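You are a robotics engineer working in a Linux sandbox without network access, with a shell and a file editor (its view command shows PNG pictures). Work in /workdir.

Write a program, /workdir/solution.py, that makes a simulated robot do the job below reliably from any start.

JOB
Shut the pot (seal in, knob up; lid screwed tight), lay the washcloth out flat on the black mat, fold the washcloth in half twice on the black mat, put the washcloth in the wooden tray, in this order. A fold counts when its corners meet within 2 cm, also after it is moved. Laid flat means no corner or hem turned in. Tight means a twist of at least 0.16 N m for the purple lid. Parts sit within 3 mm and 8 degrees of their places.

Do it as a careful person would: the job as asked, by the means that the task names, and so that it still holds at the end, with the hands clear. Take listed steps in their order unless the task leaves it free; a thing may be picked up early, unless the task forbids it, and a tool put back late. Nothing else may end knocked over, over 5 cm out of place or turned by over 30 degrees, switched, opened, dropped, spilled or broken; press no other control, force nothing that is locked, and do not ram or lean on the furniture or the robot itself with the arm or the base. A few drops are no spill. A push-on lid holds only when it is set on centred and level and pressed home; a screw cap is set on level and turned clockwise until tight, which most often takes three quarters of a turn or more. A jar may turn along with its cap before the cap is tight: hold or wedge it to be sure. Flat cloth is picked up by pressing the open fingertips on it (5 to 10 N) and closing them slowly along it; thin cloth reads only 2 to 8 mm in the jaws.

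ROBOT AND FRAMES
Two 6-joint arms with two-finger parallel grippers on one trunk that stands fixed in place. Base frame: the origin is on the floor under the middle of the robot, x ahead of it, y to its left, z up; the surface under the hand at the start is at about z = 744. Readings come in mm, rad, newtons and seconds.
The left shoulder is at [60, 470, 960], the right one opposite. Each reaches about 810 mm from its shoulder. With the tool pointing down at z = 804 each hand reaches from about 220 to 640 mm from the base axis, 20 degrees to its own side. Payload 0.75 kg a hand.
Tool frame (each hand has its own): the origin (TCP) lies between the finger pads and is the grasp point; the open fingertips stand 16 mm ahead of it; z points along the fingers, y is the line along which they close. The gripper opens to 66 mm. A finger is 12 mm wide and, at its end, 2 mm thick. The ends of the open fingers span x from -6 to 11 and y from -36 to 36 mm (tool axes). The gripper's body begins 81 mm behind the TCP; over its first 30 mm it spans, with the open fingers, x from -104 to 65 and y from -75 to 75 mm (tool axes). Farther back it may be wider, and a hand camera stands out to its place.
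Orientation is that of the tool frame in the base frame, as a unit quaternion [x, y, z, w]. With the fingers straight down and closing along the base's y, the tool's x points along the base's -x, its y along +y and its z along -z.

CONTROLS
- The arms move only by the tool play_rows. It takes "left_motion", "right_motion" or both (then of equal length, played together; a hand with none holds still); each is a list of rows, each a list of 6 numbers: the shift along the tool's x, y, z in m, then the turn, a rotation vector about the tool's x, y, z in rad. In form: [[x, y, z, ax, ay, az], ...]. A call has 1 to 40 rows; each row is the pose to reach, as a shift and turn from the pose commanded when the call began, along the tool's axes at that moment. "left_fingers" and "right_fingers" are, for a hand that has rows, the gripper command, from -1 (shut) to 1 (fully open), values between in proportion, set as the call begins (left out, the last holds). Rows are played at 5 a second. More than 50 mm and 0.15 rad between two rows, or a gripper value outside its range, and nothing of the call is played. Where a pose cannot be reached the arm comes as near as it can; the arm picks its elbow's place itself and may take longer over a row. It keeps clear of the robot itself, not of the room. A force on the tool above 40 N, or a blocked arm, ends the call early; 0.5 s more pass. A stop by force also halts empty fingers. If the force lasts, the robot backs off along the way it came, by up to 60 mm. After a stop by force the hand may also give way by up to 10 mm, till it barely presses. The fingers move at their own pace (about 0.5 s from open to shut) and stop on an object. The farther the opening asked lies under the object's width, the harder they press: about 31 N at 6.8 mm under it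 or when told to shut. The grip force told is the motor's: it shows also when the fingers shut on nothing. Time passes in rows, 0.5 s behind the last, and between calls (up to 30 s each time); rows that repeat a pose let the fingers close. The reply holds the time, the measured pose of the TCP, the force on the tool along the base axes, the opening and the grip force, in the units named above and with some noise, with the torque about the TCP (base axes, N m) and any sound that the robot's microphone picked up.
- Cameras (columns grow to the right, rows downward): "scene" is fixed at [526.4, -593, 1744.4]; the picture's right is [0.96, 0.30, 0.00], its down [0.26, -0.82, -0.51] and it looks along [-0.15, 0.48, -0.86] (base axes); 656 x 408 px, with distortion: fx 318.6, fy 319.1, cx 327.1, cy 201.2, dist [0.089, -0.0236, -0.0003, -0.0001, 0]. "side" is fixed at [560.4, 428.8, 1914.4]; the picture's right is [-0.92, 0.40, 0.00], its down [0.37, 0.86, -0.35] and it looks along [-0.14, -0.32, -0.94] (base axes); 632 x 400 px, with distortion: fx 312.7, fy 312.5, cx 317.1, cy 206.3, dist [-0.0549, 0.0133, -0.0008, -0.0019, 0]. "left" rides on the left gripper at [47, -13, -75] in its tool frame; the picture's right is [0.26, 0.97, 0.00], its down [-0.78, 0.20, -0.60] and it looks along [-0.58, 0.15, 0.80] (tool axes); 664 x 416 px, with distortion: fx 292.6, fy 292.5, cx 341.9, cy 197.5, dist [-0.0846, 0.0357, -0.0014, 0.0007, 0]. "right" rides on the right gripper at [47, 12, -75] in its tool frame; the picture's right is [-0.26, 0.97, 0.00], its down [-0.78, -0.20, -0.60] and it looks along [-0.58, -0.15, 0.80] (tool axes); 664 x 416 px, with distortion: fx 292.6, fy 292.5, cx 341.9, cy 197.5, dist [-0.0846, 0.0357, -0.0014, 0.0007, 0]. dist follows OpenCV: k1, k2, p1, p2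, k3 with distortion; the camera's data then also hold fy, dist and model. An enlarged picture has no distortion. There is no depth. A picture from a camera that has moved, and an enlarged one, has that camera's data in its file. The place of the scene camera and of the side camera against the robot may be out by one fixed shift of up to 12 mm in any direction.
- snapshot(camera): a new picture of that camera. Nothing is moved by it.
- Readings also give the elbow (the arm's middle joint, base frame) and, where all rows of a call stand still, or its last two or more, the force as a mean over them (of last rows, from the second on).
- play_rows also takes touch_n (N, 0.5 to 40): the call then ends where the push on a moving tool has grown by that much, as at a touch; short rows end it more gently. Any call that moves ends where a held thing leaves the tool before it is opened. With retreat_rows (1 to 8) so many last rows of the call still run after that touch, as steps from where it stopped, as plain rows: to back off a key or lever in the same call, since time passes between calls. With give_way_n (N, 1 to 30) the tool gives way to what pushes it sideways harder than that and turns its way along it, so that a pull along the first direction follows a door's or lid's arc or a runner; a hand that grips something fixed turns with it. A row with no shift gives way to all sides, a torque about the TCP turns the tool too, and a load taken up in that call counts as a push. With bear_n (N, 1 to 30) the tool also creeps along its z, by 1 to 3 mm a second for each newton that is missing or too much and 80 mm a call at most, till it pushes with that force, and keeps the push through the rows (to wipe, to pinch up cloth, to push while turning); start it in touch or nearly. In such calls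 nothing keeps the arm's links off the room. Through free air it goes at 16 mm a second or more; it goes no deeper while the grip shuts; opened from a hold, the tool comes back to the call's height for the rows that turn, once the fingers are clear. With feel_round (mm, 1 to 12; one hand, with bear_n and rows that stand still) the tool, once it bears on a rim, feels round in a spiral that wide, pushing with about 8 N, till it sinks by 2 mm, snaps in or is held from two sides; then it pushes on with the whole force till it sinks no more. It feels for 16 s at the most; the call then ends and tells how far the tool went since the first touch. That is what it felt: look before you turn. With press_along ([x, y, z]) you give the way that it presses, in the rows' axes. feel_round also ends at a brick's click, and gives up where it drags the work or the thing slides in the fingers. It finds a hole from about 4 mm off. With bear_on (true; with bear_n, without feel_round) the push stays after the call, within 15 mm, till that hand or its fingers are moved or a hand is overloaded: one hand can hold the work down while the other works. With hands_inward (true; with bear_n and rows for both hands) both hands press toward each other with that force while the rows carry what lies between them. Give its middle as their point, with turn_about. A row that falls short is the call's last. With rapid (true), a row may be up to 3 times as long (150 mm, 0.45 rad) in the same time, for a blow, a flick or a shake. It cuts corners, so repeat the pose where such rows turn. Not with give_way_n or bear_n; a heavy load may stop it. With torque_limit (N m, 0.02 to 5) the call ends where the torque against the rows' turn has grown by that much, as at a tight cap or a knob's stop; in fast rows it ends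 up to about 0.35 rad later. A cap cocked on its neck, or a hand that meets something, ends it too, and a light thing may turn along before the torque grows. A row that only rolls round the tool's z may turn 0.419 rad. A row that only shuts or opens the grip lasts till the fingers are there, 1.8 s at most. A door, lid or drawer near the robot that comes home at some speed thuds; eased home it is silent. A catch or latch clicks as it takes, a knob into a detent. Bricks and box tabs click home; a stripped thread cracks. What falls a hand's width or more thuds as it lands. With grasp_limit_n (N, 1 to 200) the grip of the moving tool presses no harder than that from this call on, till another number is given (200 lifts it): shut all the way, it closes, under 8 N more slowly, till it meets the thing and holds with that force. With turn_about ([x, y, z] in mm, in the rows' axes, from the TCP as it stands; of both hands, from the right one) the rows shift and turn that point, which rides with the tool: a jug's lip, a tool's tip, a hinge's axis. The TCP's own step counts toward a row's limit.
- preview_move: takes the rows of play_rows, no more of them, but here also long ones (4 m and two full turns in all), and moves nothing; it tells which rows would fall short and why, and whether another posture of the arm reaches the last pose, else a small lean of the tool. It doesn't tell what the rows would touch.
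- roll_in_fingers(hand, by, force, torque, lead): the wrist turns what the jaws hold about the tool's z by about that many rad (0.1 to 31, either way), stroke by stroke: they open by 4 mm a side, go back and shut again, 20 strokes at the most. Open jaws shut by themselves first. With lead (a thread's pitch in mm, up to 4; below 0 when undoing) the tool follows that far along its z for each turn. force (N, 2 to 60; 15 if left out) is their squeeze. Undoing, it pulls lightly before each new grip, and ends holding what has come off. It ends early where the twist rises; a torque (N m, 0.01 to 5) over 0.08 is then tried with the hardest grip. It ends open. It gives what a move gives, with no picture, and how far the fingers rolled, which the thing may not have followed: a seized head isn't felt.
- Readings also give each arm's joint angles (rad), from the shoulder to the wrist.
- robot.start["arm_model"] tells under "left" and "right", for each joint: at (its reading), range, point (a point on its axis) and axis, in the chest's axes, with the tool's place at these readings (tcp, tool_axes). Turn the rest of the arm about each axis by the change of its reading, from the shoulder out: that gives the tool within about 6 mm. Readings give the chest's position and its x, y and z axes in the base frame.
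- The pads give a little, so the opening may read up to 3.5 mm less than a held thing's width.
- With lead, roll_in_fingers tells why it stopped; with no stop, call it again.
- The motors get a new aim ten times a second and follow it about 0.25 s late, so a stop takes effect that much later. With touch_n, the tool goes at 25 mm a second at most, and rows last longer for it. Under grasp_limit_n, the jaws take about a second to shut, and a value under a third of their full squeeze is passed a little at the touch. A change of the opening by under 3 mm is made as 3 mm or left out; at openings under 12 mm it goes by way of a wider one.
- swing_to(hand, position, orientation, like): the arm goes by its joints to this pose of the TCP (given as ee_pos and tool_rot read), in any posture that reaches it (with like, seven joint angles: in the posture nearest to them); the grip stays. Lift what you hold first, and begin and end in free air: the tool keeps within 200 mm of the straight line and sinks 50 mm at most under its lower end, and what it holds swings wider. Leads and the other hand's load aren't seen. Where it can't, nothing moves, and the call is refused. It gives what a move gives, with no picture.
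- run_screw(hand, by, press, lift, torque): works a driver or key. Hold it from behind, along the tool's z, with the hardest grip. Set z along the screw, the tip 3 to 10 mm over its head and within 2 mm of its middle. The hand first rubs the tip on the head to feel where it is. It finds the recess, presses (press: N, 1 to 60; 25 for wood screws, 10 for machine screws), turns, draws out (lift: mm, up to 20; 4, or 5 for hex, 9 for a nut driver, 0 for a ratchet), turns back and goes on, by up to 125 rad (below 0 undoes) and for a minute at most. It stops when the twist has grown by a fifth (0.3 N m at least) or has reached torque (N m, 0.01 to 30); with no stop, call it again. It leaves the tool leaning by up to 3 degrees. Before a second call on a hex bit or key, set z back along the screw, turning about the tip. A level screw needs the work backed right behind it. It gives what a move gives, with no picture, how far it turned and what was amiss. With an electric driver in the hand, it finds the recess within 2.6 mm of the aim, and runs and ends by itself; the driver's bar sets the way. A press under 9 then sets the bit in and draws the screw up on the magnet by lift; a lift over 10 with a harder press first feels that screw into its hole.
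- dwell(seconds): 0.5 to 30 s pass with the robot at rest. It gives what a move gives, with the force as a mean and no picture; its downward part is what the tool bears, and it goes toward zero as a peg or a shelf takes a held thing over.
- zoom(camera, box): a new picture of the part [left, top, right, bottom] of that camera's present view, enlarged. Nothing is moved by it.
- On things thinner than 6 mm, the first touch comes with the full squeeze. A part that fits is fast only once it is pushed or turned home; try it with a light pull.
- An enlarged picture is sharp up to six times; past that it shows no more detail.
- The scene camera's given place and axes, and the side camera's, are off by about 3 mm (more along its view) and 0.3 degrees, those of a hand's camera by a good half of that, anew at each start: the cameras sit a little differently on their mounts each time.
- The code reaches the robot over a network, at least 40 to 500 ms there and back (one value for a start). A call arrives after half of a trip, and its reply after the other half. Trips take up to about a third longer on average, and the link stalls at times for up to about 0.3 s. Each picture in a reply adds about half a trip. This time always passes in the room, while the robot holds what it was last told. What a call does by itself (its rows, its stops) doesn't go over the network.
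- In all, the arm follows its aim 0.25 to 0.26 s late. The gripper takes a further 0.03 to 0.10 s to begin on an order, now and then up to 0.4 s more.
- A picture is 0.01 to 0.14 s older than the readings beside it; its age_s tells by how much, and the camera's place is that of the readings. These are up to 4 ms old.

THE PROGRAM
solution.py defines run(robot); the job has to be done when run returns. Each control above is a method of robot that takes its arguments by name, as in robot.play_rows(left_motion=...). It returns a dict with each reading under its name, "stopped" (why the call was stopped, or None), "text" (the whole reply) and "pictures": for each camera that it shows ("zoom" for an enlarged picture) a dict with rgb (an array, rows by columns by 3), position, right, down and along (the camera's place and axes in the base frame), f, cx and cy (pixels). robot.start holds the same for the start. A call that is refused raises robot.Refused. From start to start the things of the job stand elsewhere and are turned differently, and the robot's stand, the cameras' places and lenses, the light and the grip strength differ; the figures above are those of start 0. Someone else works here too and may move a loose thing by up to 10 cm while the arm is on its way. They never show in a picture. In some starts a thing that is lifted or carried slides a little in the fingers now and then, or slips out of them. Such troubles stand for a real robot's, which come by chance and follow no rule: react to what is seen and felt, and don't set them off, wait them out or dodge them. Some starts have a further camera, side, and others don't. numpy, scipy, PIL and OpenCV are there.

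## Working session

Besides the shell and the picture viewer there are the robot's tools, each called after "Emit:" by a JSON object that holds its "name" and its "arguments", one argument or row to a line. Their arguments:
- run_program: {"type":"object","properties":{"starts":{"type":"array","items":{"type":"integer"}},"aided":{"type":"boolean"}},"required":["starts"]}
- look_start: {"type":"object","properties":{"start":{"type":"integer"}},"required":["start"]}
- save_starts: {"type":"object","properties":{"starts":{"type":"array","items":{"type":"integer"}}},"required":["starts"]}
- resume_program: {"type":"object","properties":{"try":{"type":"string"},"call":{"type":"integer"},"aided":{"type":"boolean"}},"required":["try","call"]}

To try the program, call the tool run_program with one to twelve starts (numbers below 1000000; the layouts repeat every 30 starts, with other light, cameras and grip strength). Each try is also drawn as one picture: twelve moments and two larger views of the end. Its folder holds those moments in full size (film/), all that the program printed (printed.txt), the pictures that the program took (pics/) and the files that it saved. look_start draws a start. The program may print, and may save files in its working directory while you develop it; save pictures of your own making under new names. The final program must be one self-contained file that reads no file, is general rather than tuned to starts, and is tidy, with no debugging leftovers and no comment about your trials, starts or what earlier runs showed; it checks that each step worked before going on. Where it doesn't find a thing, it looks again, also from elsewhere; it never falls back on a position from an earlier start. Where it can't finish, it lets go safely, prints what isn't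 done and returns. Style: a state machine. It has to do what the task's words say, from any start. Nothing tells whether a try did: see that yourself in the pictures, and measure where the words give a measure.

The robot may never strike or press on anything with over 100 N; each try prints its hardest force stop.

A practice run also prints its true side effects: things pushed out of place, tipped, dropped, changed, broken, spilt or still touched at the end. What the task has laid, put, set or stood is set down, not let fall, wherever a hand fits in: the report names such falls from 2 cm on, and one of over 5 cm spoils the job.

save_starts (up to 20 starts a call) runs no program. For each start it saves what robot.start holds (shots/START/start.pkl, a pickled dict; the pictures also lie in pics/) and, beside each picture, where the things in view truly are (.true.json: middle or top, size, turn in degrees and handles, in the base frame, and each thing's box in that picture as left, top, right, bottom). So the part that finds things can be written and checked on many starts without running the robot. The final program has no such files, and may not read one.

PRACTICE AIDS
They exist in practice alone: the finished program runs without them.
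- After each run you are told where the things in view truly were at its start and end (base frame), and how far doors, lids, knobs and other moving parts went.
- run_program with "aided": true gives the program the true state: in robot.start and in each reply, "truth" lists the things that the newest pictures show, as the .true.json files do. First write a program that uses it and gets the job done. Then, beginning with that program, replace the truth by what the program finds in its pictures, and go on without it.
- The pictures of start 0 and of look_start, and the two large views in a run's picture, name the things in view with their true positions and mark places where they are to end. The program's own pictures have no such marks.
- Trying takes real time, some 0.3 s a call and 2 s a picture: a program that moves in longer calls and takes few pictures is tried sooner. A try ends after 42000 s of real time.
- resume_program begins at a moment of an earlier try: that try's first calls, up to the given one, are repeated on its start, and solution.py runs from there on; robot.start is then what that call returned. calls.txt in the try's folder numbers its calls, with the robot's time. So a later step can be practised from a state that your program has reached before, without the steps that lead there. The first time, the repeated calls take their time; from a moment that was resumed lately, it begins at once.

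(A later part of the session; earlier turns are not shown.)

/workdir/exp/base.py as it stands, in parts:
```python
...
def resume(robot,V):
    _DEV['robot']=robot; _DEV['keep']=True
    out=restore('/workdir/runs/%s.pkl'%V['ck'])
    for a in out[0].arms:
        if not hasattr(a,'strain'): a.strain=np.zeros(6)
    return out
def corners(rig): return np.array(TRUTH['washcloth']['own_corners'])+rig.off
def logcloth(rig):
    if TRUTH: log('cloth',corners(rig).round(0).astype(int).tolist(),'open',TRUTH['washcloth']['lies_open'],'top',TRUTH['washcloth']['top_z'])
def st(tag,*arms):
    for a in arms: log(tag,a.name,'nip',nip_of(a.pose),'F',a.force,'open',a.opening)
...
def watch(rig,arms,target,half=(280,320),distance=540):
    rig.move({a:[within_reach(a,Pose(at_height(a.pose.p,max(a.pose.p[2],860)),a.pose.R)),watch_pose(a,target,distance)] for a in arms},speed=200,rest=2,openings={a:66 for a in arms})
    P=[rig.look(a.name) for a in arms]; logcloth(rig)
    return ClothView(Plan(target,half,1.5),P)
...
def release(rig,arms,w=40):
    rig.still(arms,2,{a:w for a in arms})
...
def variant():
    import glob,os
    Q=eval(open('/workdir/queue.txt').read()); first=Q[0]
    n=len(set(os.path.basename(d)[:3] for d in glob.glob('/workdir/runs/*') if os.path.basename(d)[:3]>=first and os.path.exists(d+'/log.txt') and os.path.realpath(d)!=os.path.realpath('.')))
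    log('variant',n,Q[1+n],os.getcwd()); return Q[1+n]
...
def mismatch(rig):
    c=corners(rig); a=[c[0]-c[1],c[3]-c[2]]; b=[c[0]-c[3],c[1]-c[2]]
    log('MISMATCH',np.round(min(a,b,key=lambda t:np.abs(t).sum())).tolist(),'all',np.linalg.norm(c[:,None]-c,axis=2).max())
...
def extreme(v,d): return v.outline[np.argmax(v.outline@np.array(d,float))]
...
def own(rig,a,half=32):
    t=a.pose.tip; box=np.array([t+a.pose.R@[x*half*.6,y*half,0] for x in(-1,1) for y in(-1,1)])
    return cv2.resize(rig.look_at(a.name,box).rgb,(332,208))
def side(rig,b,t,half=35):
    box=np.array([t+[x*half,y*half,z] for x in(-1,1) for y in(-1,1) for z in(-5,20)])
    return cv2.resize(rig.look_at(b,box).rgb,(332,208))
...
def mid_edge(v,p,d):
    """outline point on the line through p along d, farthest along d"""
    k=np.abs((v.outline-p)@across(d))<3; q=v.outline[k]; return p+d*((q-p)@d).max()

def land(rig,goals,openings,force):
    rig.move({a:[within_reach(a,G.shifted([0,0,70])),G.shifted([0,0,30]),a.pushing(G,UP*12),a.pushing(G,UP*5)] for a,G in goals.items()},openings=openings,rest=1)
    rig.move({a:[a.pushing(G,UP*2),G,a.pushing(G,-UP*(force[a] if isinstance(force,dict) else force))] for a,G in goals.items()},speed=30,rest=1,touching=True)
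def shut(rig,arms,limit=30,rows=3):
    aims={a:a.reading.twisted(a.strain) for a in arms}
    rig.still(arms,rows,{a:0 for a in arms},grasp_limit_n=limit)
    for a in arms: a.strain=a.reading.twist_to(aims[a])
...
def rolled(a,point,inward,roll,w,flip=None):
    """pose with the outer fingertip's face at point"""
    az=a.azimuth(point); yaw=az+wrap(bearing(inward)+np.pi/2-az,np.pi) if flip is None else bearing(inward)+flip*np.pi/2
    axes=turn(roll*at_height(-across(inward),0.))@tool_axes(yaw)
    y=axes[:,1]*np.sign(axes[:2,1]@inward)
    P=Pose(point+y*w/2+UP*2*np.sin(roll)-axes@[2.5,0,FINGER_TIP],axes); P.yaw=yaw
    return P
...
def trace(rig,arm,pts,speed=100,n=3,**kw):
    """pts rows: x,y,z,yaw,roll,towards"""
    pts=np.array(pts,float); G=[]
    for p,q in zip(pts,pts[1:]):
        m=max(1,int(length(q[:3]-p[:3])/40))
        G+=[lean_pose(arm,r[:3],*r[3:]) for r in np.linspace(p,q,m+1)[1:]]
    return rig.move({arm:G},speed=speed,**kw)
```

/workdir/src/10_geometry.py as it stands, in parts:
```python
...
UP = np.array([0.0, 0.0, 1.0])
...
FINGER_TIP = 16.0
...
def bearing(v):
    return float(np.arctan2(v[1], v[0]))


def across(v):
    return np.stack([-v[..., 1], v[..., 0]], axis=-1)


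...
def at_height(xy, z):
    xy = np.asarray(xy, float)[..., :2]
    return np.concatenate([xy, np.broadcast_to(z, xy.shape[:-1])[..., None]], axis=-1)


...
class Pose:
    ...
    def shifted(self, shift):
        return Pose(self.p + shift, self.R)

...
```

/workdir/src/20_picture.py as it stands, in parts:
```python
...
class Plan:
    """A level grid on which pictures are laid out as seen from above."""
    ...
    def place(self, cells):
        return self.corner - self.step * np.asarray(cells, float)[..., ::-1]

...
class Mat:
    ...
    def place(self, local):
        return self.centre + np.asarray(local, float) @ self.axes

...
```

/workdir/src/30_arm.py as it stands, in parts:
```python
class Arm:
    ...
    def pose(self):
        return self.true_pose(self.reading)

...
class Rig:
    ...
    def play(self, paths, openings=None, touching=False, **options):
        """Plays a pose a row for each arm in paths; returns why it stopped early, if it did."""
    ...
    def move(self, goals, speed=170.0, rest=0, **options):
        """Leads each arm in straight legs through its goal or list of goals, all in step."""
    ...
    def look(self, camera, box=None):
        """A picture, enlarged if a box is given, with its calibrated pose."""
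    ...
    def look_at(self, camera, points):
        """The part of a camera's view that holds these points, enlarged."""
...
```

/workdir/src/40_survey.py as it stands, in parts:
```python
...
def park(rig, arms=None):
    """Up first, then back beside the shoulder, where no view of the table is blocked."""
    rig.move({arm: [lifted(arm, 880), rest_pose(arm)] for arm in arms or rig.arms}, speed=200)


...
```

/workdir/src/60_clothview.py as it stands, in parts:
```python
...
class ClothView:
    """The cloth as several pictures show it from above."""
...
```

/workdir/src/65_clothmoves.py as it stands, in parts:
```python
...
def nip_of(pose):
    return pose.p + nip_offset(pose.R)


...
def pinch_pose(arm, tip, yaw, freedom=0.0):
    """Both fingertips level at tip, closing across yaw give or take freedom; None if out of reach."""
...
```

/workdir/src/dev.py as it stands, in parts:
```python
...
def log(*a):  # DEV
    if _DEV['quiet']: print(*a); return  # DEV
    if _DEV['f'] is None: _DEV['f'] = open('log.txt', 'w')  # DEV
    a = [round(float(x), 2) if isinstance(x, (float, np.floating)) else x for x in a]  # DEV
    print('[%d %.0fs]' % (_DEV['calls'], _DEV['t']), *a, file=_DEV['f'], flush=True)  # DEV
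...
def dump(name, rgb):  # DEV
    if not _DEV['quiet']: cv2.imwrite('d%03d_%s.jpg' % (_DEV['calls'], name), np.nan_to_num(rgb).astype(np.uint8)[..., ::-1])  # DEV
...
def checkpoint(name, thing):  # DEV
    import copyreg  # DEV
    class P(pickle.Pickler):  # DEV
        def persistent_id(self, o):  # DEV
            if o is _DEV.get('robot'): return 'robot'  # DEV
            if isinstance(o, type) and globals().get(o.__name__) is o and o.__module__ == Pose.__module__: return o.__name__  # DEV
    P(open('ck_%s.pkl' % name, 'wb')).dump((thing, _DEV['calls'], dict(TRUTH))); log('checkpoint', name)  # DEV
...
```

```bash
cd /workdir && cat exp/c4.py exp/f1.py exp/g4.py exp/g5.py exp/g6.py; cat mk lg show; cat queue.txt; ls runs tools
```

```text
def hang(rig,mat,a,over):
    b=rig.other(a); H=at_height(mat.place([-110,a.side*40]),MAT_Z+450)
    t=a.pose.tip; y=a.azimuth(H)
    lead(rig,{a:[(t+[0,0,60],a.yaw),(at_height(over,MAT_Z+400),a.yaw),(H,y)]},speed=180)
    eye=b.shoulder+[230,b.side*-40,-10]
    rig.move({b:aim_pose(b,eye,a.pose.tip-[0,0,260])},speed=200,rest=2,openings={b:66})
    h=hanging_length(rig.look(b.name),a.pose.tip); logcloth(rig); log('HANG',h,'true',a.pose.tip[2]-corners(rig)[:,2].min(),'held at',np.sort(np.linalg.norm(corners(rig)-a.pose.tip,axis=1)))
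    return h
def trail(rig,mat,a,h,drag=170):
    b=rig.other(a); rig.move({b:rest_pose(b).shifted([-40,b.side*60,0])},speed=200)
    S=mat.place([-180,-a.side*170]); d=unit(mat.place([100,a.side*330])-S); y=a.azimuth(at_height(mat.place([-100,0]),0))
    lead(rig,{a:[(at_height(S,MAT_Z+h+25),y)]},speed=180,rest=3)
    S=a.pose.tip[:2]
    lead(rig,{a:[(at_height(S+d*130,MAT_Z+h-45),y),(at_height(S+d*(drag+h-70),MAT_Z+90),y),(at_height(S+d*(drag+h-30),MAT_Z+20),y)]},speed=150,rest=1); st('trailed',a)
def tail(v,head):
    A=max(v.corners,key=lambda c:length(c.place-head[:2])); W=length(A.place-head[:2]); log('tail',A.place,W,A.score,'err',np.linalg.norm(corners(RIG)[:,:2]-A.place,axis=1).min()); return A,W
def main(robot):
    global RIG
    rig,mat=begin(robot); L,R=rig.arms; RIG=rig
    c=np.array(TRUTH['washcloth']['centre'])+rig.off
    yc=np.clip(0,mat.centre[1]-45,mat.centre[1]+45)
    v=watch(rig,[L],c[:2])
    for i in np.argsort(-np.linalg.norm(v.outline-v.middle,axis=1))[::3]:
        p=v.outline[i]; d=unit(v.middle-p); P=pinch_pose(L,at_height(p+20*d,746),bearing(d),1.0)
        if P is not None: break
    onhem=False
    for attempt in range(4):
        pinch(rig,{L:P},opening=36)
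        h=hang(rig,mat,L,v.middle)
        if h==0: return
        trail(rig,mat,L,h); head=L.pose.tip
        if onhem and 325<h<395: break
        release(rig,[L]); v=watch(rig,[L,R],(head[:2]+mat.place([-150,-100]))/2); park(rig,[R]); A,W=tail(v,head)
        w=(1,-1)[int(np.argmax(A.hems))]; d=min(max(A.hems)-8,80); onhem=h>260 and d>45
        if onhem:
            t=unit(v.along(A.index,w*d)-v.along(A.index,w*(d-25))); P=pinch_pose(L,at_height(v.along(A.index,w*d)+w*10*across(t),745),bearing(t),1.5)
        else: P=pinch_pose(L,at_height(A.place+20*A.inward,745),bearing(A.inward),1.5)
    else: return
    v=watch(rig,[R],mat.place([-90,-30])); A,W=tail(v,head)
    pinch(rig,{R:pinch_pose(R,at_height(A.place+20*A.inward,745),bearing(A.inward),.8)},opening=34)
    W=max(length(L.pose.tip-R.pose.tip)-5,h-35); log('W',W)
    def both(x,z,W): return {a:np.array([mat.centre[0]+x,yc+a.side*W/2,MAT_Z+z]) for a in rig.arms}
    def spun():
        d=wrap(np.pi/2-bearing(L.pose.tip-R.pose.tip)); return {a:a.yaw+d for a in rig.arms}
    Y=spun(); T=[both(-230,255,W),both(-110,185,W),both(70,70,W),both(110,20,W)]
    lead(rig,{a:[(a.pose.tip+[0,0,180],a.yaw),(T[0][a],Y[a])] for a in rig.arms},rest=4); see(rig,mat.place([-230,0]),200,(760,1050))
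    lead(rig,{a:[(t[a],Y[a]) for t in T[1:]] for a in rig.arms},rest=1)
    release(rig,[L]); v=watch(rig,[L],mat.place([-60,0]))
    D=min(v.corners,key=lambda k:k.place[0]); log('D',D.place,D.score,length(D.place-R.pose.tip[:2]),'err',np.linalg.norm(corners(RIG)[:,:2]-D.place,axis=1).min())
    if abs(length(D.place-R.pose.tip[:2])-280)>45: return
    pinch(rig,{L:pinch_pose(L,at_height(D.place+20*D.inward,745),bearing(D.inward),.8)},opening=34)
    W=268; Y=spun(); log('yaws',np.degrees(list(Y.values())))
    T=[both(-50,200,W),both(170,310,W),both(90,240,W),both(-130,55,W),both(-180,8,W)]
    lead(rig,{a:[(T[0][a],Y[a]),(T[1][a],Y[a])] for a in rig.arms},rest=4); see(rig,mat.place([100,0]),200,(760,1050))
    lead(rig,{a:[(t[a],Y[a]) for t in T[2:]] for a in rig.arms},rest=1)
    release(rig,rig.arms); v=watch(rig,[L,R],mat.place([-50,0]))
    checkpoint('flat',(rig,mat))
def main(robot):
    V=variant(); rig,mat=resume(robot,V); L,R=rig.arms
    v=watch(rig,[L,R],mat.place([-50,-30]))
    K={(fx,a):v.outline[np.argmax(v.outline@[fx,a.side])] for fx in(-1,1) for a in rig.arms}
    f=V['from']; goals={}; ends={}
    for a in rig.arms:
        inw=unit([-f,-a.side]); inw2=unit([f,-a.side]); tip=at_height(K[f,a]+V['inset']*inw,745)
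        if V['kind']=='scoop':
            if f<0: y0=-a.side*np.radians(135); y1=-a.side*np.radians(45); P=Pose.with_tip(tip,tool_axes(y0)); P.yaw=y0
            else: P=pinch_pose(a,tip,-a.side*np.radians(45)); y1=-a.side*np.radians(135)
        else:
            P=pinch_pose(a,tip,bearing(inw)); y1=P.yaw+V.get('spin',0)*a.side
        goals[a]=P; ends[a]=(at_height(K[-f,a]+V['end']*inw2,752),y1)
    pinch(rig,goals,opening=V['w'])
    close_up(rig,[a.pose.tip for a in rig.arms],'pinched')
    tr={}
    for a in rig.arms:
        s=a.pose.tip; e,y1=ends[a]; tr[a]=[]
        for u in np.linspace(0,np.pi,7)[1:]:
            k=(1-np.cos(u))/2; tr[a].append((s+(e-s)*k+UP*V['h']*np.sin(u),a.yaw+(y1-a.yaw)*k))
    lead(rig,tr,speed=120,rest=2); st('end',L,R); log('ends',[e[0] for e in ends.values()])
    close_up(rig,[a.pose.tip for a in rig.arms],'laid')
    release(rig,rig.arms,26)
    rig.move({a:a.pose.shifted([0,0,50]) for a in rig.arms},speed=80)
    v=watch(rig,[L,R],mat.place([-50,-30])); mismatch(rig)
    checkpoint('fold1',(rig,mat))
def main(robot):
    V=variant(); rig,mat=resume(robot,V); L,R=rig.arms
    v=watch(rig,[L,R],mat.place([-110,-40])); u=V['u']; Y=np.array([0,1.])
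    p=mid_edge(v,extreme(v,[-1,1])*(1-u)+extreme(v,[1,1])*u,Y)
    rig.move({R:aim_pose(R,np.array([p[0]-150,p[1]-200,860]),at_height(p,744))},rest=1)
    film=[]; got=dustpan(rig,L,p,-Y,film=film,cam='right',**V['kw']); r0=V['kw']['roll']
    def at(t,roll): return nip_pose(np.array(t),turn(roll*np.array([-1.,0,0]))@tool_axes(0))
    s=nip_of(L.pose); s2=s+[0,V['pull'],35]
    rig.move({L:[at(s+[0,5,20],r0),at(s2,0)]},speed=100,rest=2); st('pulled',L)
    film.append(np.vstack([own(rig,L),side(rig,'right',L.pose.tip,50)])); dump('scoop',np.hstack(film)); logcloth(rig)
    v=watch(rig,[R],mat.place([-110,-70]))
    q=mid_edge(v,extreme(v,[-1,-1])*(1-u)+extreme(v,[1,-1])*u,-Y)
    e=at_height(q+[0,got+V['end']],744+V['z'])
    tr=[at(s2+(e-s2)*(1-np.cos(t))/2+UP*V['h']*np.sin(t),V['roll']*t/np.pi) for t in np.linspace(0,np.pi,9)[1:]]
    rig.move({L:tr},speed=100,rest=2); st('end',L); log('e',e)
    film=[side(rig,'scene',e+[0,40,0],80)]; logcloth(rig)
    release(rig,[L],26); P=L.pose; rig.move({L:[P.shifted([0,-25,0]),P.shifted([0,-30,70])]},speed=80)
    v=watch(rig,[L,R],mat.place([-110,-20])); mismatch(rig)
    film+=[side(rig,'scene',e+[0,40,0],80)]; dump('fold',np.vstack(film))
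    checkpoint('fold2',(rig,mat))
def main(robot):
    V=variant(); rig,mat=resume(robot,V); L,R=rig.arms
    v=watch(rig,[L,R],mat.place([-110,-40])); u=V['u']; Y=np.array([0,1.])
    p=mid_edge(v,extreme(v,[-1,1])*(1-u)+extreme(v,[1,1])*u,Y)
    got=dustpan(rig,L,p,-Y,**V['kw']); r0=V['kw']['roll']
    def at(t,roll): return nip_pose(np.array(t),turn(roll*np.array([-1.,0,0]))@tool_axes(0))
    s=nip_of(L.pose); s2=s+[0,V['pull'],35]
    rig.move({L:[at(s+[0,5,20],r0),at(s2,0)]},speed=100,rest=2); st('pulled',L)
    v=watch(rig,[R],mat.place([-110,-70]))
    q=mid_edge(v,extreme(v,[-1,-1])*(1-u)+extreme(v,[1,-1])*u,-Y); D=nip_of(L.pose)[1]-q[1]; log('D',D,q)
    e=at_height(q+[0,296-D+V['end']],744+V['z'])
    tr=[at(s2+(e-s2)*(1-np.cos(t))/2+UP*V['h']*np.sin(t),V['roll']*t/np.pi) for t in np.linspace(0,np.pi,9)[1:]]
    rig.move({L:tr},speed=100,rest=2); st('end',L); log('e',e)
    film=[side(rig,'scene',e+[0,40,0],80)]; logcloth(rig)
    release(rig,[L],26); P=L.pose; rig.move({L:[P.shifted([0,-V['wipe'],0]),P.shifted([0,-V['wipe']-5,70])]},speed=80)
    v=watch(rig,[L,R],mat.place([-110,0])); mismatch(rig)
    film+=[side(rig,'scene',e+[0,40,0],80)]; dump('fold',np.vstack(film))
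    checkpoint('fold2',(rig,mat))
    u=V['u2']; p=mid_edge(v,extreme(v,[-1,-1])*(1-u)+extreme(v,[1,-1])*u,-Y)
    if V['anchor']:
        t=at_height(p+Y*V['anchor'],747.5); land(rig,{L:nip_pose(t,tool_axes(L.azimuth(t),0.5))},{L:0},6); st('anchor',L)
    else: park(rig,[L])
    film=[]; dustpan(rig,R,p,Y,film=film,cam='scene',**V['kw2']); r0=V['kw2']['roll']
    if V['anchor']: park(rig,[L])
    def at(t,roll,yaw): return nip_pose(np.array(t),turn(yaw*UP)@turn(roll*np.array([1.,0,0]))@tool_axes(0))
    s=nip_of(R.pose)
    rig.move({R:[at(s+[0,3,25],r0,0)]},speed=80,rest=1); st('lifted',R); film.append(np.vstack([own(rig,R),side(rig,'scene',R.pose.tip,50)])); dump('scoop',np.hstack(film)); logcloth(rig)
    T=np.array(TRUTH['cloth tray']['top'])+rig.off+[0,(.5-u)*148,0]
    rig.move({R:[at(s+[0,30,100],.2,0),at(s+[0,60,200],0,0),at(T+[70,60,200],.2,-np.pi/2),at(T+[90,0,200],.3,-np.pi/2),at(T+[90,0,150],.3,-np.pi/2)]},speed=120,rest=2); film=[side(rig,'scene',T+[90,0,80],110)]; logcloth(rig)
    rig.move({R:[at(T+[40,0,110],.3,-np.pi/2),at(T+[-30,0,45],.4,-np.pi/2),at(T+[-65,0,14],.5,-np.pi/2)]},speed=80,rest=2); film+=[side(rig,'scene',T,110)]; logcloth(rig)
    release(rig,[R],26); P=R.pose; rig.move({R:[P.shifted([-25,0,10]),P.shifted([-35,0,70])]},speed=80); park(rig,[R]); film+=[side(rig,'scene',T,110),side(rig,'side',T,110)]; dump('tray',np.hstack(film)); logcloth(rig); mismatch(rig)
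def main(robot):
    V=variant(); rig,mat=resume(robot,V); L,R=rig.arms
    v=watch(rig,[L,R],mat.place([-110,-40])); u=V['u']; Y=np.array([0,1.]); H=np.pi/2
    p=mid_edge(v,extreme(v,[-1,1])*(1-u)+extreme(v,[1,1])*u,Y)
    got=dustpan(rig,L,p,-Y,**V['kw']); r0=V['kw']['roll']
    x,y,z=nip_of(L.pose); Z=744
    def P(y,h,r): return [x,y,Z+h,0,r,-H]
    trace(rig,L,[P(y,z-Z,r0),P(y+5,25,r0),P(y,150,.2),P(200,300,0),P(225,290,0)],speed=130,rest=3); st('hang',L)
    film=[side(rig,'scene',np.array([x,200,Z+130]),160)]; logcloth(rig)
    trace(rig,L,[P(225,290,0),P(130,225,0),P(-50,125,0)],speed=110,rest=1)
    v=watch(rig,[R],np.array([x,110]),distance=450); film+=[side(rig,'scene',np.array([x,60,Z+50]),120)]
    a,b=extreme(v,[-1,1]),extreme(v,[1,1]); q=mid_edge(v,a*(1-u)+b*u,Y); log('tail',a,b,q,'D',q[1]-nip_of(L.pose)[1]); park(rig,[R])
    ye=q[1]-V['end']; yf=q[1]-148; x=q[0]; s=nip_of(L.pose)
    trace(rig,L,[[*s,0,0,-H]]+[P(yf+(ye-yf)*np.sin(t),V['z']+V['h']*np.cos(t),V['roll']*t/H) for t in np.linspace(0,H,6)],speed=90,rest=2); st('end',L)
    film+=[side(rig,'scene',np.array([x,90,Z]),90)]; logcloth(rig)
    release(rig,[L],26); Q=L.pose; rig.move({L:[Q.shifted([0,10,25]),Q.shifted([0,30,70])]},speed=80)
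    v=watch(rig,[L,R],np.array([x,60])); mismatch(rig)
    film+=[side(rig,'scene',np.array([x,90,Z]),90)]; dump('fold',np.hstack(film))
    checkpoint('fold2',(rig,mat))
    u=V['u2']; p=mid_edge(v,extreme(v,[-1,-1])*(1-u)+extreme(v,[1,-1])*u,-Y)
    if V['anchor']:
        t=at_height(p+Y*V['anchor'],747.5); land(rig,{L:nip_pose(t,tool_axes(L.azimuth(t),0.5))},{L:0},6); st('anchor',L)
    film=[]; dustpan(rig,R,p,Y,film=film,cam='side',**V['kw2']); r0=V['kw2']['roll']
    if V['anchor']: park(rig,[L])
    x,y,z=nip_of(R.pose); T=np.array(TRUTH['cloth tray']['top'])+rig.off
    trace(rig,R,[[x,y,z,0,r0,H],[x,y,z+25,0,r0,H]],speed=80,rest=1); st('lifted',R); film.append(np.vstack([own(rig,R),side(rig,'side',R.pose.tip,50)])); dump('scoop',np.hstack(film)); logcloth(rig)
    def W(dx,h,r): return [T[0]+dx,T[1],T[2]+h,-H,r,0]
    trace(rig,R,[[x,y,z+25,0,r0,H],[x,y+10,z+110,0,.2,H],[x,y,z+195,0,0,H],W(100,195,0),W(130,155,0)],speed=120,rest=2); film=[side(rig,'scene',T+[110,0,80],110)]; logcloth(rig)
    trace(rig,R,[W(130,155,0),W(60,105,.2),W(-20,45,.4),W(-65,12,.5)],speed=80,rest=2); film+=[side(rig,'scene',T,110)]; logcloth(rig)
    release(rig,[R],26); Q=R.pose; rig.move({R:[Q.shifted([-25,0,10]),Q.shifted([-35,0,70])]},speed=80); park(rig,[R]); film+=[side(rig,'scene',T,110),side(rig,'side',T,110)]; dump('tray',np.hstack(film)); logcloth(rig); mismatch(rig)
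#!/bin/bash
# dev build: core + the given experiment files
cd /workdir; cat src/10_geometry.py src/dev.py src/[2-8]*.py "$@" > solution.py; python3 -m py_compile solution.py
#!/bin/bash
# lg RUNDIR... : short log
cd /workdir; for r in "$@"; do echo "== $r"; grep -v "view area\|variant\|checkp\|told: {'stopped" runs/$r*/log.txt -h | cut -c1-${W:-190} | awk '{k=$0; sub(/^\[[^]]*\] /,"",k); if(k!=p)print; p=k}'; done
#!/bin/bash
# show RUNDIR firstcall lastcall [cols] [scale] : montage of pictures
cd /workdir; f=$(ls $1/pics/*.png | awk -F/ -v a=$2 -v b=$3 '{n=$NF+0; if(n>=a&&n<=b)print}')
python3 tools/mont.py viz/a.png ${4:-4} ${5:-0.7} $f
['030',dict(ck='029_start17/ck_on',F=25,T=0.3)]
runs:
003_start0
005_start0
005_start14
005_start3
005_start8
006_start0
006_start33
007_start0
007_start8
008_start0
008_start1
008_start12
008_start14
008_start3
008_start6
008_start8
008_start9
009_start0
009_start12
009_start14
009_start23
009_start3
009_start5
009_start8
009_start9
010_start0
010_start14
010_start23
010_start5
010_start8
010_start9
011_start9
012_start9
013_start9
014_start9
015_start9
016_start9
017_start9
018_start9
019_start9
020_start9
021_start9
022_start9
023_start9
024_start9
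025_start9
026_start9
027_start9
028_start0
028_start11
028_start3
029_start0
029_start11
029_start17
029_start3
030_start17
031_start17
031_start5
032_start0
032_start11
032_start17
032_start2
032_start3
033_start0
033_start11
033_start2
033_start3
033_start5

tools:
calfit.py
calfit2.py
calfit3.py
cam.py
camerr.py
flow.py
hy.py
hy2.py
mont.py
off.py
summ.py
```

View /workdir/start0/pics/000_scene.png

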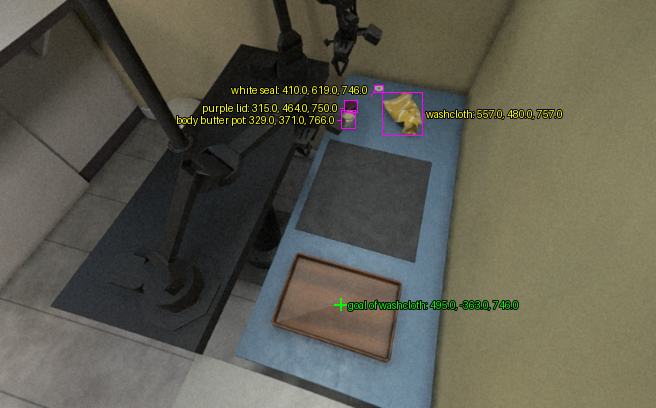

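```bash
cd /workdir && ls runs/010_start9 runs/024_start9 runs/025_start9 runs/027_start9; W=230 ./lg 010_start9 024 025 027 | cut -c1-230; cat tools/flow.py tools/off.py
```

```text
runs/010_start9:
calls.txt
ck_flat.pkl
d021_view.jpg
d027_hang.jpg
d034_view.jpg
d041_hang.jpg
d046_view.jpg
d051_see.jpg
d055_view.jpg
d060_see.jpg
d065_view.jpg
film
film.png
log.txt
pics
pics.pkl
printed.txt
solution.py

runs/024_start9:
calls.txt
ck_fold2.pkl
d090_view.jpg
d107_scoop.jpg
d109_view.jpg
d116_view.jpg
d117_fold.jpg
film
film.png
log.txt
pics
pics.pkl
printed.txt
solution.py

runs/025_start9:
calls.txt
ck_fold2.pkl
d090_view.jpg
d099_view.jpg
d106_view.jpg
d107_fold.jpg
d126_scoop.jpg
d135_tray.jpg
film
film.png
log.txt
pics
pics.pkl
printed.txt
solution.py

runs/027_start9:
calls.txt
d090_view.jpg
d101_view.jpg
film
film.png
log.txt
pics
pics.pkl
printed.txt
solution.py
== 010_start9
[18 21s] calibrate left 565 564 0.13 [-0.8  0.6 -0.6  1.3  0.5 -0.9 -0.3 -0.2 -0.2] [ 0.3  0.9 -1.4  3.3  1.5] [ 0.1 -0.   0. ] [-2.6  0.5  1.8]
[18 21s] calibrate right 523 523 0.13 [-0.2  0.3 -0.2  0.   1.2  3.3 -0.2 -0.1 -0.2] [ 3.1 -5.5 -1.8  3.5  0. ] [ 0.1 -0.2  0. ] [-1.8 -0.   1.3]
[21 28s] cloth [[566, 406, 741], [596, 318, 746], [499, 461, 741], [571, 543, 744]] open 0.24 top 815.0
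[22 32s] goal [599.4 334.  746. ] yaw -65.39 tilt 0.0
[23 34s] bear left tip [601.6 333.7 742.4] F [0.  0.1 3.4] open 36.3
[24 36s] shut left tip [601.  331.5 742.3] F [-7.4  1.4  7.3] open 1.5
[27 46s] cloth [[335, 52, 916], [385, 85, 1197], [399, 87, 925], [376, 144, 786]] open 0.16 top 1197.0
[27 46s] HANG 380.0 true 403.04 held at [  8.1 264.5 279.4 407.3]
[30 60s] trailed left tip [562.7 323.1 757. ] F [-6.6  1.8  2. ] open 1.5
[34 66s] cloth [[556, 54, 745], [561, 343, 753], [474, 93, 746], [300, 25, 745]] open 0.63 top 776.0
[35 70s] tail [298.6  24. ] 399.02 1.0 err 1.82
[36 74s] goal [377.5  38.8 745. ] yaw 4.94 tilt 0.0
[37 76s] bear left tip [375.9  39.  745.6] F [-1.8  2.3  8.8] open 36.3
[38 78s] shut left tip [378.7  40.9 746.4] F [0.1 1.9 9. ] open 2.0
[41 88s] cloth [[383, 128, 1010], [404, 56, 831], [413, 88, 910], [366, 106, 1135]] open 0.15 top 1194.0
[41 88s] HANG 360.0 true 360.69 held at [ 62.4 186.6 283.4 362.6]
[44 101s] trailed left tip [555.1 302.7 757.2] F [-5.7  2.5  1. ] open 1.8
[46 105s] cloth [[451, 150, 745], [375, 6, 745], [441, 104, 747], [493, 293, 766]] open 0.44 top 782.0
[46 105s] tail [371.8   3.8] 350.65 1.0 err 4.08
[47 109s] goal [381.2  21.4 745. ] yaw 61.95 tilt 4.58
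[48 110s] bear right tip [380.2  18.5 745.4] F [-5.2 -8.5  6.3] open 33.9
[49 112s] shut right tip [387.4  15.7 745.5] F [-2.7 -6.9  8.6] open 1.7
[49 112s] W 328.3
[51 118s] cloth [[268, 54, 826], [262, -169, 998], [278, 20, 784], [212, 154, 968]] open 0.24 top 1008.0
[55 128s] cloth [[435, 63, 745], [600, -166, 757], [369, 6, 745], [531, 155, 759]] open 0.56 top 773.0
[55 128s] D [365.6   3.2] 1.0 285.88 err 4.58
[56 133s] goal [385.3   6.1 745. ] yaw 8.53 tilt 0.0
[57 134s] bear left tip [388.    3.6 746.5] F [-2.1  3.1  6.5] open 33.6
[58 137s] shut left tip [388.4   2.4 746.4] F [-3.3  4.5  8.2] open 2.2
[58 137s] yaws [-44.3  39.7]
[60 143s] cloth [[687, -128, 795], [656, -136, 1048], [648, 148, 1033], [712, 151, 800]] open 0.13 top 1066.0
[65 153s] cloth [[594, -141, 754], [319, -134, 745], [308, 150, 758], [598, 155, 750]] open 0.97 top 759.0
[65 153s] real seconds 490.31
== 024
[90 186s] cloth [[309, -138, 747], [309, -140, 745], [310, 153, 749], [310, 149, 753]] open 0.5 top 755.0
[93 196s]    touch open 23.7 in -19.1 side -0.2 z 0.5 F [1.3 0.2 8. ]
[94 198s]    runup open 24.2 in -19.2 side -0.6 z 2.2 F [-4.3  1.8  2.1]
[95 200s]    down open 24.2 in -7.1 side 0.8 z 0.6 F [-5.3  4.2  5.6]
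[96 202s]    swept open 24.4 in 1.6 side 3.4 z 0.7 F [-5.5  5.8  6.6]
[98 202s] cloth [[309, -138, 747], [309, -140, 745], [310, 153, 749], [310, 149, 753]] open 0.5 top 755.0
[99 204s]    swept open 24.4 in 12.4 side 3.8 z 0.9 F [-3.1  5.2  5.1]
[101 204s] cloth [[309, -138, 747], [309, -140, 745], [311, 154, 747], [311, 150, 752]] open 0.49 top 760.0
[102 207s]    shut open 3.6 in 21.1 side -0.9 z 4.3 F [ 3.4 -3.8 -0.5]
[104 207s] cloth [[308, -135, 746], [309, -139, 745], [314, 157, 745], [312, 156, 750]] open 0.48 top 764.0
[105 210s] pulled left nip [383.8 224.1 785.7] F [ 0.4 -0.  -3.8] open 3.5
[107 210s] cloth [[312, -39, 745], [315, -45, 745], [321, 250, 762], [321, 249, 771]] open 0.47 top 802.0
[109 214s] cloth [[312, -39, 745], [315, -45, 745], [322, 250, 763], [322, 249, 772]] open 0.47 top 803.0
[110 220s] end left nip [382.2 -16.4 763.8] F [-5.4  8.1  1.4] open 3.5
[110 220s] e [383.5 -18.5 768. ]
[111 220s] cloth [[310, -34, 747], [315, -41, 745], [314, 8, 753], [315, 4, 766]] open 0.23 top 786.0
[113 224s]    told: {'left hand out of reach, approached as far as the arm can': 'row 5 (row 5: joint 2 at its end (1 is at the shoulder); short by 14.0 mm and 0.0 rad)'}
[116 228s] cloth [[310, -34, 746], [314, -41, 745], [307, -53, 757], [311, -65, 745]] open 0.28 top 760.0
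[116 228s] MISMATCH [[-4.0, 7.0, 1.0], [4.0, -12.0, -12.0]] all 31.03
[117 228s] real seconds 87.88
== 025
[90 186s] cloth [[309, -138, 747], [309, -140, 745], [310, 153, 749], [310, 149, 753]] open 0.5 top 755.0
[92 193s]    touch open 23.8 in -19.2 side 1.7 z 0.5 F [ 2.8 -1.1  5.8]
[93 195s]    runup open 24.2 in -20.1 side 1.7 z 3.4 F [-2.7  1.7  2.1]
[94 197s]    down open 24.4 in -6.2 side 1.4 z 0.7 F [-3.8  2.8  3.2]
[95 199s]    swept open 24.4 in 15.3 side 3.4 z 0.9 F [-3.2  5.3  4.4]
[96 201s]    shut open 3.8 in 23.4 side -1.1 z 3.8 F [ 4.1 -4.5 -0.2]
[97 203s] pulled left nip [382.5 221.4 782. ] F [ 0.1  0.3 -3.3] open 3.5
[99 205s] cloth [[306, -36, 745], [314, -48, 745], [314, 247, 767], [321, 251, 773]] open 0.47 top 798.0
[99 205s] D 268.26 [380.7 -47.1]
[100 212s] end left nip [381.5  -2.4 769.5] F [-4.5  7.2  1.4] open 3.5
[100 212s] e [380.7  -4.4 768. ]
[101 212s] cloth [[305, -30, 745], [314, -43, 745], [317, 30, 761], [323, 31, 764]] open 0.25 top 788.0
[106 219s] cloth [[305, -30, 746], [314, -43, 745], [310, 12, 759], [310, -61, 760]] open 0.26 top 777.0
[106 219s] MISMATCH [[-9.0, 13.0, 1.0], [0.0, -73.0, 1.0]] all 73.01
[109 227s] anchor left nip [366.8  60.1 747.3] F [ 2.8 -3.6  7. ] open 0.0
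[111 232s]    touch open 29.3 in -17.9 side -1.7 z 1.4 F [3.1 4.2 6.6]
[112 235s]    runup open 30.0 in -17.9 side -1.3 z 4.3 F [-3.  -4.   1.5]
[113 236s]    down open 30.0 in -7.7 side -1.7 z 1.6 F [-3.2 -4.2  5.1]
[114 238s]    swept open 30.1 in 6.5 side -2.9 z 1.4 F [-3.4 -5.8  2.9]
[116 238s] cloth [[305, -30, 745], [313, -42, 745], [305, 15, 759], [313, -60, 745]] open 0.25 top 775.0
[117 241s]    swept open 30.1 in 22.2 side -3.3 z 1.4 F [-4.9 -6.9  4.2]
[119 241s] cloth [[307, -28, 745], [318, -38, 745], [305, 26, 756], [320, -53, 747]] open 0.24 top 781.0
[120 243s]    shut open 7.8 in 27.3 side 0.9 z 3.2 F [ 4.9  7.4 -1.6]
[122 243s] cloth [[306, -28, 745], [319, -38, 745], [300, 25, 757], [317, -44, 753]] open 0.23 top 781.0
[124 249s] lifted right nip [364.5 -14.2 770.4] F [-0.1  0.3 -3. ] open 7.8
[126 249s] cloth [[303, -29, 752], [318, -39, 745], [299, 33, 754], [316, -42, 766]] open 0.22 top 799.0
[127 252s]    told: {'right hand out of reach, approached as far as the arm can': 'row 8 (row 8: the arm is stretched; short by 12.0 mm and 0.017 rad)'}
[128 252s] cloth [[298, 41, 910], [315, -39, 747], [333, 59, 763], [308, 20, 931]] open 0.13 top 944.0
[130 261s] cloth [[456, -238, 753], [456, -154, 745], [511, -165, 780], [451, -228, 765]] open 0.25 top 800.0
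[135 269s] cloth [[456, -238, 753], [456, -153, 745], [511, -166, 781], [434, -233, 747]] open 0.27 top 794.0
[135 269s] MISMATCH [[22.0, -5.0, 6.0], [-55.0, 13.0, -36.0]] all 107.58
[135 269s] real seconds 203.93
== 027
[90 186s] cloth [[309, -138, 747], [309, -140, 745], [310, 153, 749], [310, 149, 753]] open 0.5 top 755.0
[92 193s]    touch open 23.4 in -19.2 side 0.6 z 0.5 F [ 2.1 -1.7  7.6]
[93 195s]    runup open 24.2 in -20.9 side 0.0 z 2.3 F [-3.   1.8  1.7]
[94 197s]    down open 24.2 in -7.9 side 1.7 z 0.8 F [-3.7  4.2  7.7]
[95 199s]    stopped: stopped in row 6 (left hand): the force on the tool changed by as much as was asked; the commanded pose now lies on the row's line, as far along as the tool got
[95 199s]    swept open 23.7 in 6.3 side 4.4 z 0.8 F [ 2.3 -2.1  1.4]
[96 201s]    shut open 9.9 in 14.2 side -1.0 z 2.4 F [ 4.2 -3.1  3.8]
[97 205s] hang left nip [ 380.6  227.  1035.1] F [ 5.4 -4.1  1.7] open 9.9
[98 205s] cloth [[375, 273, 746], [352, 101, 745], [340, 264, 844], [341, 256, 992]] open 0.16 top 1036.0
[101 212s] cloth [[343, 192, 745], [352, 101, 745], [314, 70, 745], [328, -52, 829]] open 0.29 top 869.0
[102 212s] Traceback (most recent call last):
  File "solution.py", line 904, in run
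    try: main(robot)
         ~~~~^^^^^^^
  File "solution.py", line 1044, in main
    a,b=extreme(v,[-1,1]),extreme(v,[1,1]); q=mid_edge(v,a*(1-u)+b*u,Y); log('tail',a,b,q,'D',q[1]-nip_of(L.pose)[1]); park(rig,[R])
        ~~~~~~~^^^^^^^^^^
  File "solution.py", line 926, in extreme
    def extreme(v,d): return v.outline[np.argmax(v.outline@np.array(d,float))]
                             ^^^^^^^^^
AttributeError: 'ClothView' object has no attribute 'outline'

[102 212s] real seconds 60.56
import sys
from PIL import Image, ImageDraw
# flow layout: out scale files
def flow(files,out,scale=1.0,W=1500):
    ims=[Image.open(f).convert('RGB') for f in files]
    ims=[i.resize((int(i.width*scale*(0.6 if i.width==664 else 1)),int(i.height*scale*(0.6 if i.width==664 else 1))),Image.LANCZOS) for i in ims]
    x=y=h=0;pos=[]
    for i in ims:
        if x+i.width>W and x: x=0;y+=h+3;h=0
        pos.append((x,y));x+=i.width+3;h=max(h,i.height)
    M=Image.new('RGB',(max(p[0]+i.width for p,i in zip(pos,ims)),y+h))
    for f,i,p in zip(files,ims,pos):
        t=f.split('start')[-1].replace('.jpg','').replace('_view',''); d=ImageDraw.Draw(i); d.rectangle((0,0,6*len(t)+4,11),fill=(0,0,0)); d.text((2,0),t,fill=(255,255,0)); M.paste(i,p)
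    M.save(out)
flow(sys.argv[2:],'/workdir/viz/a.png',float(sys.argv[1]))
# offline access to the solution's code
import glob, pickle, numpy as np
src=''.join(open(f).read() for f in ['/workdir/src/10_geometry.py','/workdir/src/dev.py']+sorted(glob.glob('/workdir/src/[2-8]*.py')))
exec(compile(src,'sol','exec'))
_DEV['quiet']=True
def start(s): return pickle.load(open(f'/workdir/shots/{s}/start.pkl','rb'))
def runpics(d):
    out={}
    for n,r in pickle.load(open(d+'/pics.pkl','rb')).items():
        if r['rgb'] is None: continue
        p=Picture(dict(rgb=cv2.imdecode(r['rgb'],1),position=r['pose'][0],right=r['pose'][1][:,0],down=r['pose'][1][:,1],along=r['pose'][1][:,2],f=r['focal'][0],fy=r['focal'][1],cx=r['centre'][0],cy=r['centre'][1],dist=r['distortion']),r['table_colour'])
        p.camera=r['camera']; p.truth=r['truth']; p.number=n
        if r.get('tool'): p.tool=Pose(*r['tool'])
        if r.get('hidden') is not None: p.hidden=cv2.imdecode(r['hidden'],0).astype(np.float32)
        out[n]=p
    return out
```

```bash
cd /workdir && python3 tools/flow.py 0.62 runs/010_start9/d0{21,34,46,55,65}_view.jpg runs/010_start9/d0{27,41}_hang.jpg runs/010_start9/d0{51,60}_see.jpg runs/024_start9/d1{07_scoop,16_view,17_fold}.jpg
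```

```text
(no output)
```

View /workdir/viz/a.png

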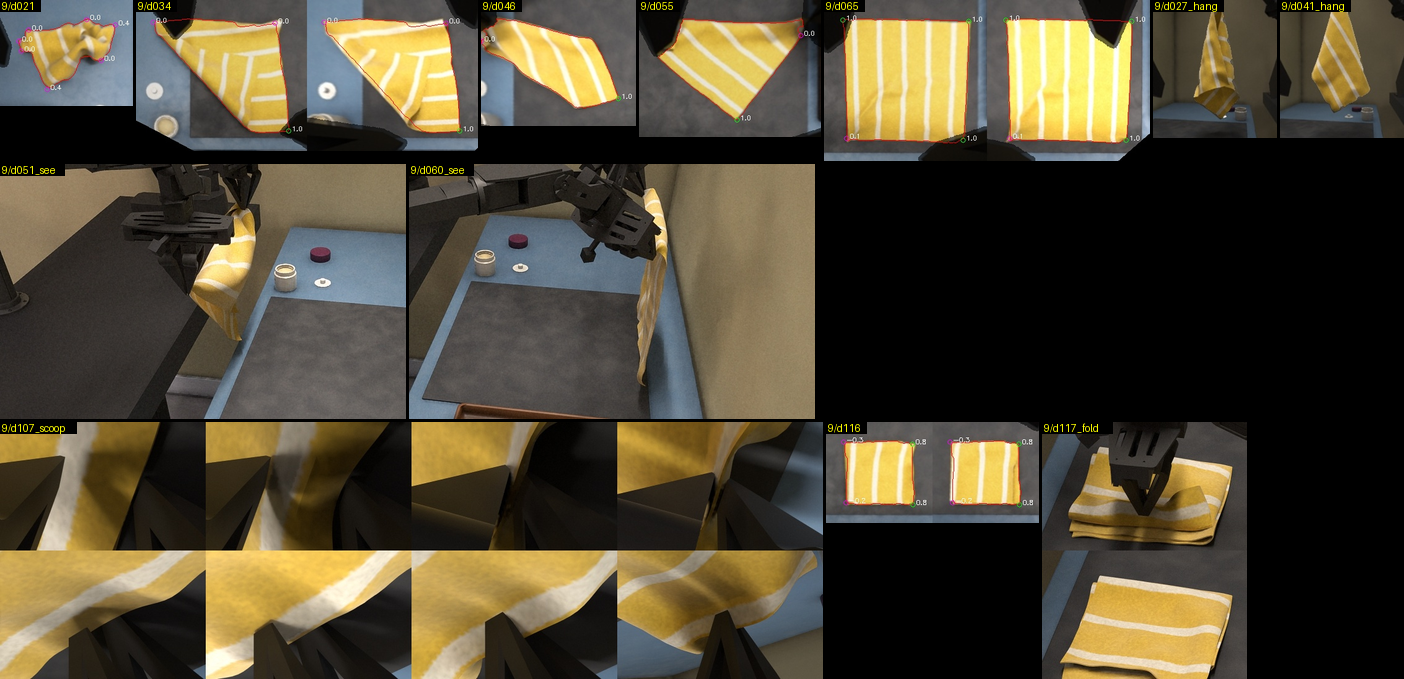

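```bash
cd /workdir
cat > exp/h1.py <<'E'
def pan(rig,a,edge,inward,roll=.4,w=28,sweep=18,sink=.6,film=None,cam='scene'):
    def at(d,z,w=w): return rolled(a,at_height(edge+d*inward,z),inward,roll,w)
    def lip():
        P=a.pose; y=P.R[:,1]*np.sign(P.R[:2,1]@inward); return P.p+P.R@[2.5,0,FINGER_TIP]-y*a.opening/2-UP*2*np.sin(roll)
    def rec(tag,pic=True):
        n=lip(); log('  ',tag,'open',a.opening,'in %.1f side %.1f z %.1f'%((n[:2]-edge)@inward,(n[:2]-edge)@across(inward),n[2]-744),'F',a.force)
        if film is not None and pic: film.append(np.vstack([own(rig,a,26),side(rig,cam,at_height(edge+10*inward,744),26)]))
    G=at(-20,744); a.yaw=G.yaw
    land(rig,{a:G},{a:w},4); rec('touch',0); z=lip()[2]; w=a.opening
    rig.move({a:[at(-30,z+9,w),at(-42,z+7,w),at(-20,z+2,w)]},speed=60,rest=1); rec('runup',0)
    z-=sink
    rig.move({a:[at(-6,z,w)]},speed=20,rest=1,touching=True); rec('down',0)
    for k in range(6):
        s=rig.move({a:[at(sweep,z,w)]},speed=20,rest=1,touching=True,touch_n=12); rec('swept',not s)
        if not s: break
        z+=.7
    S=at(sweep,z+1.5,3)
    rig.play({a:[S]*4},{a:0},touching=True,grasp_limit_n=30); rec('shut')
    return (nip_of(a.pose)[:2]-edge)@inward
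def straddle(rig,a,corner,inward,deep=16,w=58,force=6,film=None):
    P=pinch_pose(a,at_height(corner+deep*inward,744),bearing(inward)); a.yaw=P.yaw
    land(rig,{a:P},{a:w},force); log('straddle err',nip_of(a.pose)-nip_of(P),a.force)
    if film is not None: film.append(np.vstack([own(rig,a,36),side(rig,'scene',nip_of(P),40)]))
    shut(rig,[a],30); log('  shut',a.opening,nip_of(a.pose)-nip_of(P),a.force)
    if film is not None: film.append(np.vstack([own(rig,a,36),side(rig,'scene',nip_of(P),40)]))
def main(robot):
    V=variant(); rig,mat=resume(robot,V); L,R=rig.arms; Y=np.array([0,1.]); H=np.pi/2; Z=744
    v=watch(rig,[L,R],mat.place([-110,-40])); u=V['u']; park(rig,[L])
    p=mid_edge(v,extreme(v,[-1,-1])*(1-u)+extreme(v,[1,-1])*u,-Y)
    film=[]; got=pan(rig,R,p,Y,film=film,**V['kw']); r0=V['kw']['roll']
    x,y,z=nip_of(R.pose); x0=x; yt=mat.centre[1]-170
    def P(y,h,r): return [x,y,Z+h,0,r,H]
    trace(rig,R,[P(y,z-Z,r0),P(y-3,25,r0)],speed=80,rest=1); st('lifted',R); film.append(np.vstack([own(rig,R),side(rig,'scene',R.pose.tip,50)])); dump('scoop',np.hstack(film)); logcloth(rig)
    trace(rig,R,[P(y-3,25,r0),P(y-10,150,.2),P(yt-25,310,0),P(yt-30,290,0)],speed=130,rest=3); st('hang',R)
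    film=[side(rig,'side',np.array([x,yt,Z+130]),160)]; logcloth(rig)
    trace(rig,R,[P(yt-30,290,0),P(yt+60,235,0.1),P(yt+195,135,0.3)],speed=110,rest=2)
    film+=[side(rig,'side',np.array([x,yt+100,Z+50]),120)]; logcloth(rig); st('laid',R)
    box=np.array([[x+a*110,yt+40+b*90,Z] for a in(-1,1) for b in(-1,1)])
    v=ClothView(Plan([x,yt+40],[120,100],1.),[rig.look_at('scene',box)]); ClothView(Plan([x,yt+40],[120,100],1.),[rig.look('right')])
    c=corners(rig); c=c[np.argsort(c[:,2])[:2]]; q=c.mean(0)[:2]+[148*u,0]; log('tail truth',q)
    ye=q[1]+V['end']; yf=q[1]+148; x=q[0]; s=nip_of(R.pose)
    trace(rig,R,[[*s,0,.3,H]]+[P(yf+(ye-yf)*np.sin(t),V['z']+V['h']*np.cos(t),V['roll']) for t in np.linspace(0,H,6)],speed=90,rest=2); st('end',R)
    film+=[side(rig,'side',np.array([x,q[1]+70,Z]),90)]; logcloth(rig)
    release(rig,[R],26); Q=R.pose; rig.move({R:[Q.shifted([0,-8,25]),Q.shifted([0,-25,70])]},speed=80)
    v=watch(rig,[L,R],np.array([x,q[1]+70])); mismatch(rig)
    film+=[side(rig,'side',np.array([x,q[1]+70,Z]),90),side(rig,'scene',np.array([x,q[1]+70,Z]),90)]; dump('fold',np.hstack(film))
    checkpoint('fold2',(rig,mat))
E
cat > queue.txt <<'E'
['034',dict(ck='014_start9/ck_fold1',u=.47,kw=dict(roll=.4,w=28,sweep=18),end=24,z=22,h=115,roll=.3)]
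E
./mk exp/base.py exp/h1.py
```

```text
(no output)
```

Emit:
{"name": "resume_program", "arguments": {
  "try": "014_start9",
  "call": 87,
  "aided": true
}}

```text
start 9: the program ran to its end; ended at 231 s after 32 calls; force stops 0; side effects: none; picture: runs/034_start9/film.png
truly, at the start (base frame, mm): body butter pot middle [306.0, 319.0, 766.0], turned -93.0 degrees; white seal middle [394.0, 351.0, 746.0], turned 6.0 degrees; purple lid middle [368.0, 487.0, 750.0], turned 169.0 degrees; washcloth middle [550.0, 413.0, 762.0], its own corners [[563.0, 410.0, 741.0], [593.0, 322.0, 746.0], [496.0, 465.0, 741.0], [568.0, 547.0, 744.0]], 24% lying open; black mat top [490.0, 50.0, 744.0], turned -90.0 degrees; cloth tray top [534.0, -301.0, 746.0], turned -90.0 degrees
truly, at the end (base frame, mm): body butter pot middle [306.0, 319.0, 766.0], turned -93.0 degrees; white seal middle [394.0, 351.0, 746.0], turned 6.0 degrees; purple lid middle [368.0, 487.0, 750.0], turned 169.0 degrees; washcloth middle [383.0, -54.0, 751.0], its own corners [[320.0, -132.0, 755.0], [335.0, -128.0, 747.0], [325.0, -133.0, 745.0], [314.0, -103.0, 745.0]], 27% lying open; black mat top [490.0, 50.0, 744.0], turned -90.0 degrees; cloth tray top [534.0, -302.0, 746.0], turned -89.0 degrees
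```

```bash
cd /workdir && W=200 ./lg 034 && python3 tools/flow.py 0.8 runs/034_start9/d*.jpg
```

```text
== 034
[90 186s] cloth [[309, -138, 747], [309, -140, 745], [310, 153, 749], [310, 149, 753]] open 0.5 top 755.0
[93 195s]    touch open 27.0 in -17.8 side 0.8 z 1.3 F [ 0.4  1.1 10.1]
[94 198s]    runup open 28.0 in -19.3 side 0.9 z 2.2 F [-3.  -2.8  2.5]
[95 199s]    down open 28.0 in -7.3 side -1.3 z 2.1 F [-3.2 -2.7  1.7]
[96 202s]    swept open 28.0 in 16.5 side -1.0 z 2.0 F [-3.9 -3.6  2.2]
[99 204s]    shut open 3.6 in 24.1 side 0.1 z 7.2 F [4.3 6.2 1.1]
[102 206s] lifted right nip [ 375.9 -117.9  767.5] F [ 0.2  1.  -4.2] open 3.2
[104 206s] cloth [[318, -147, 764], [324, -141, 745], [314, 149, 749], [312, 135, 756]] open 0.47 top 783.0
[105 211s] hang right nip [ 376.9 -156.1 1033.8] F [5.5 5.5 2. ] open 3.2
[106 211s] cloth [[310, -158, 1036], [327, -184, 1014], [313, -161, 756], [322, -152, 767]] open 0.09 top 1048.0
[108 216s] cloth [[321, 42, 873], [334, 40, 853], [326, -138, 745], [317, -107, 745]] open 0.33 top 894.0
[108 216s] laid right nip [379.6  69.4 879.2] F [-3.5 -6.  -0. ] open 3.1
[110 216s] tail truth [ 391.2 -122.5]
[111 222s] end right nip [386.5 -96.5 768.1] F [0.8 1.  2.2] open 3.2
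[112 222s] cloth [[331, -130, 768], [340, -130, 749], [328, -137, 745], [317, -107, 745]] open 0.26 top 783.0
[117 229s] cloth [[323, -136, 755], [338, -132, 747], [328, -137, 745], [317, -107, 745]] open 0.27 top 766.0
[117 229s] MISMATCH [[6.0, -29.0, 10.0], [10.0, 5.0, 2.0]] all 32.71
[119 229s] real seconds 142.26
```

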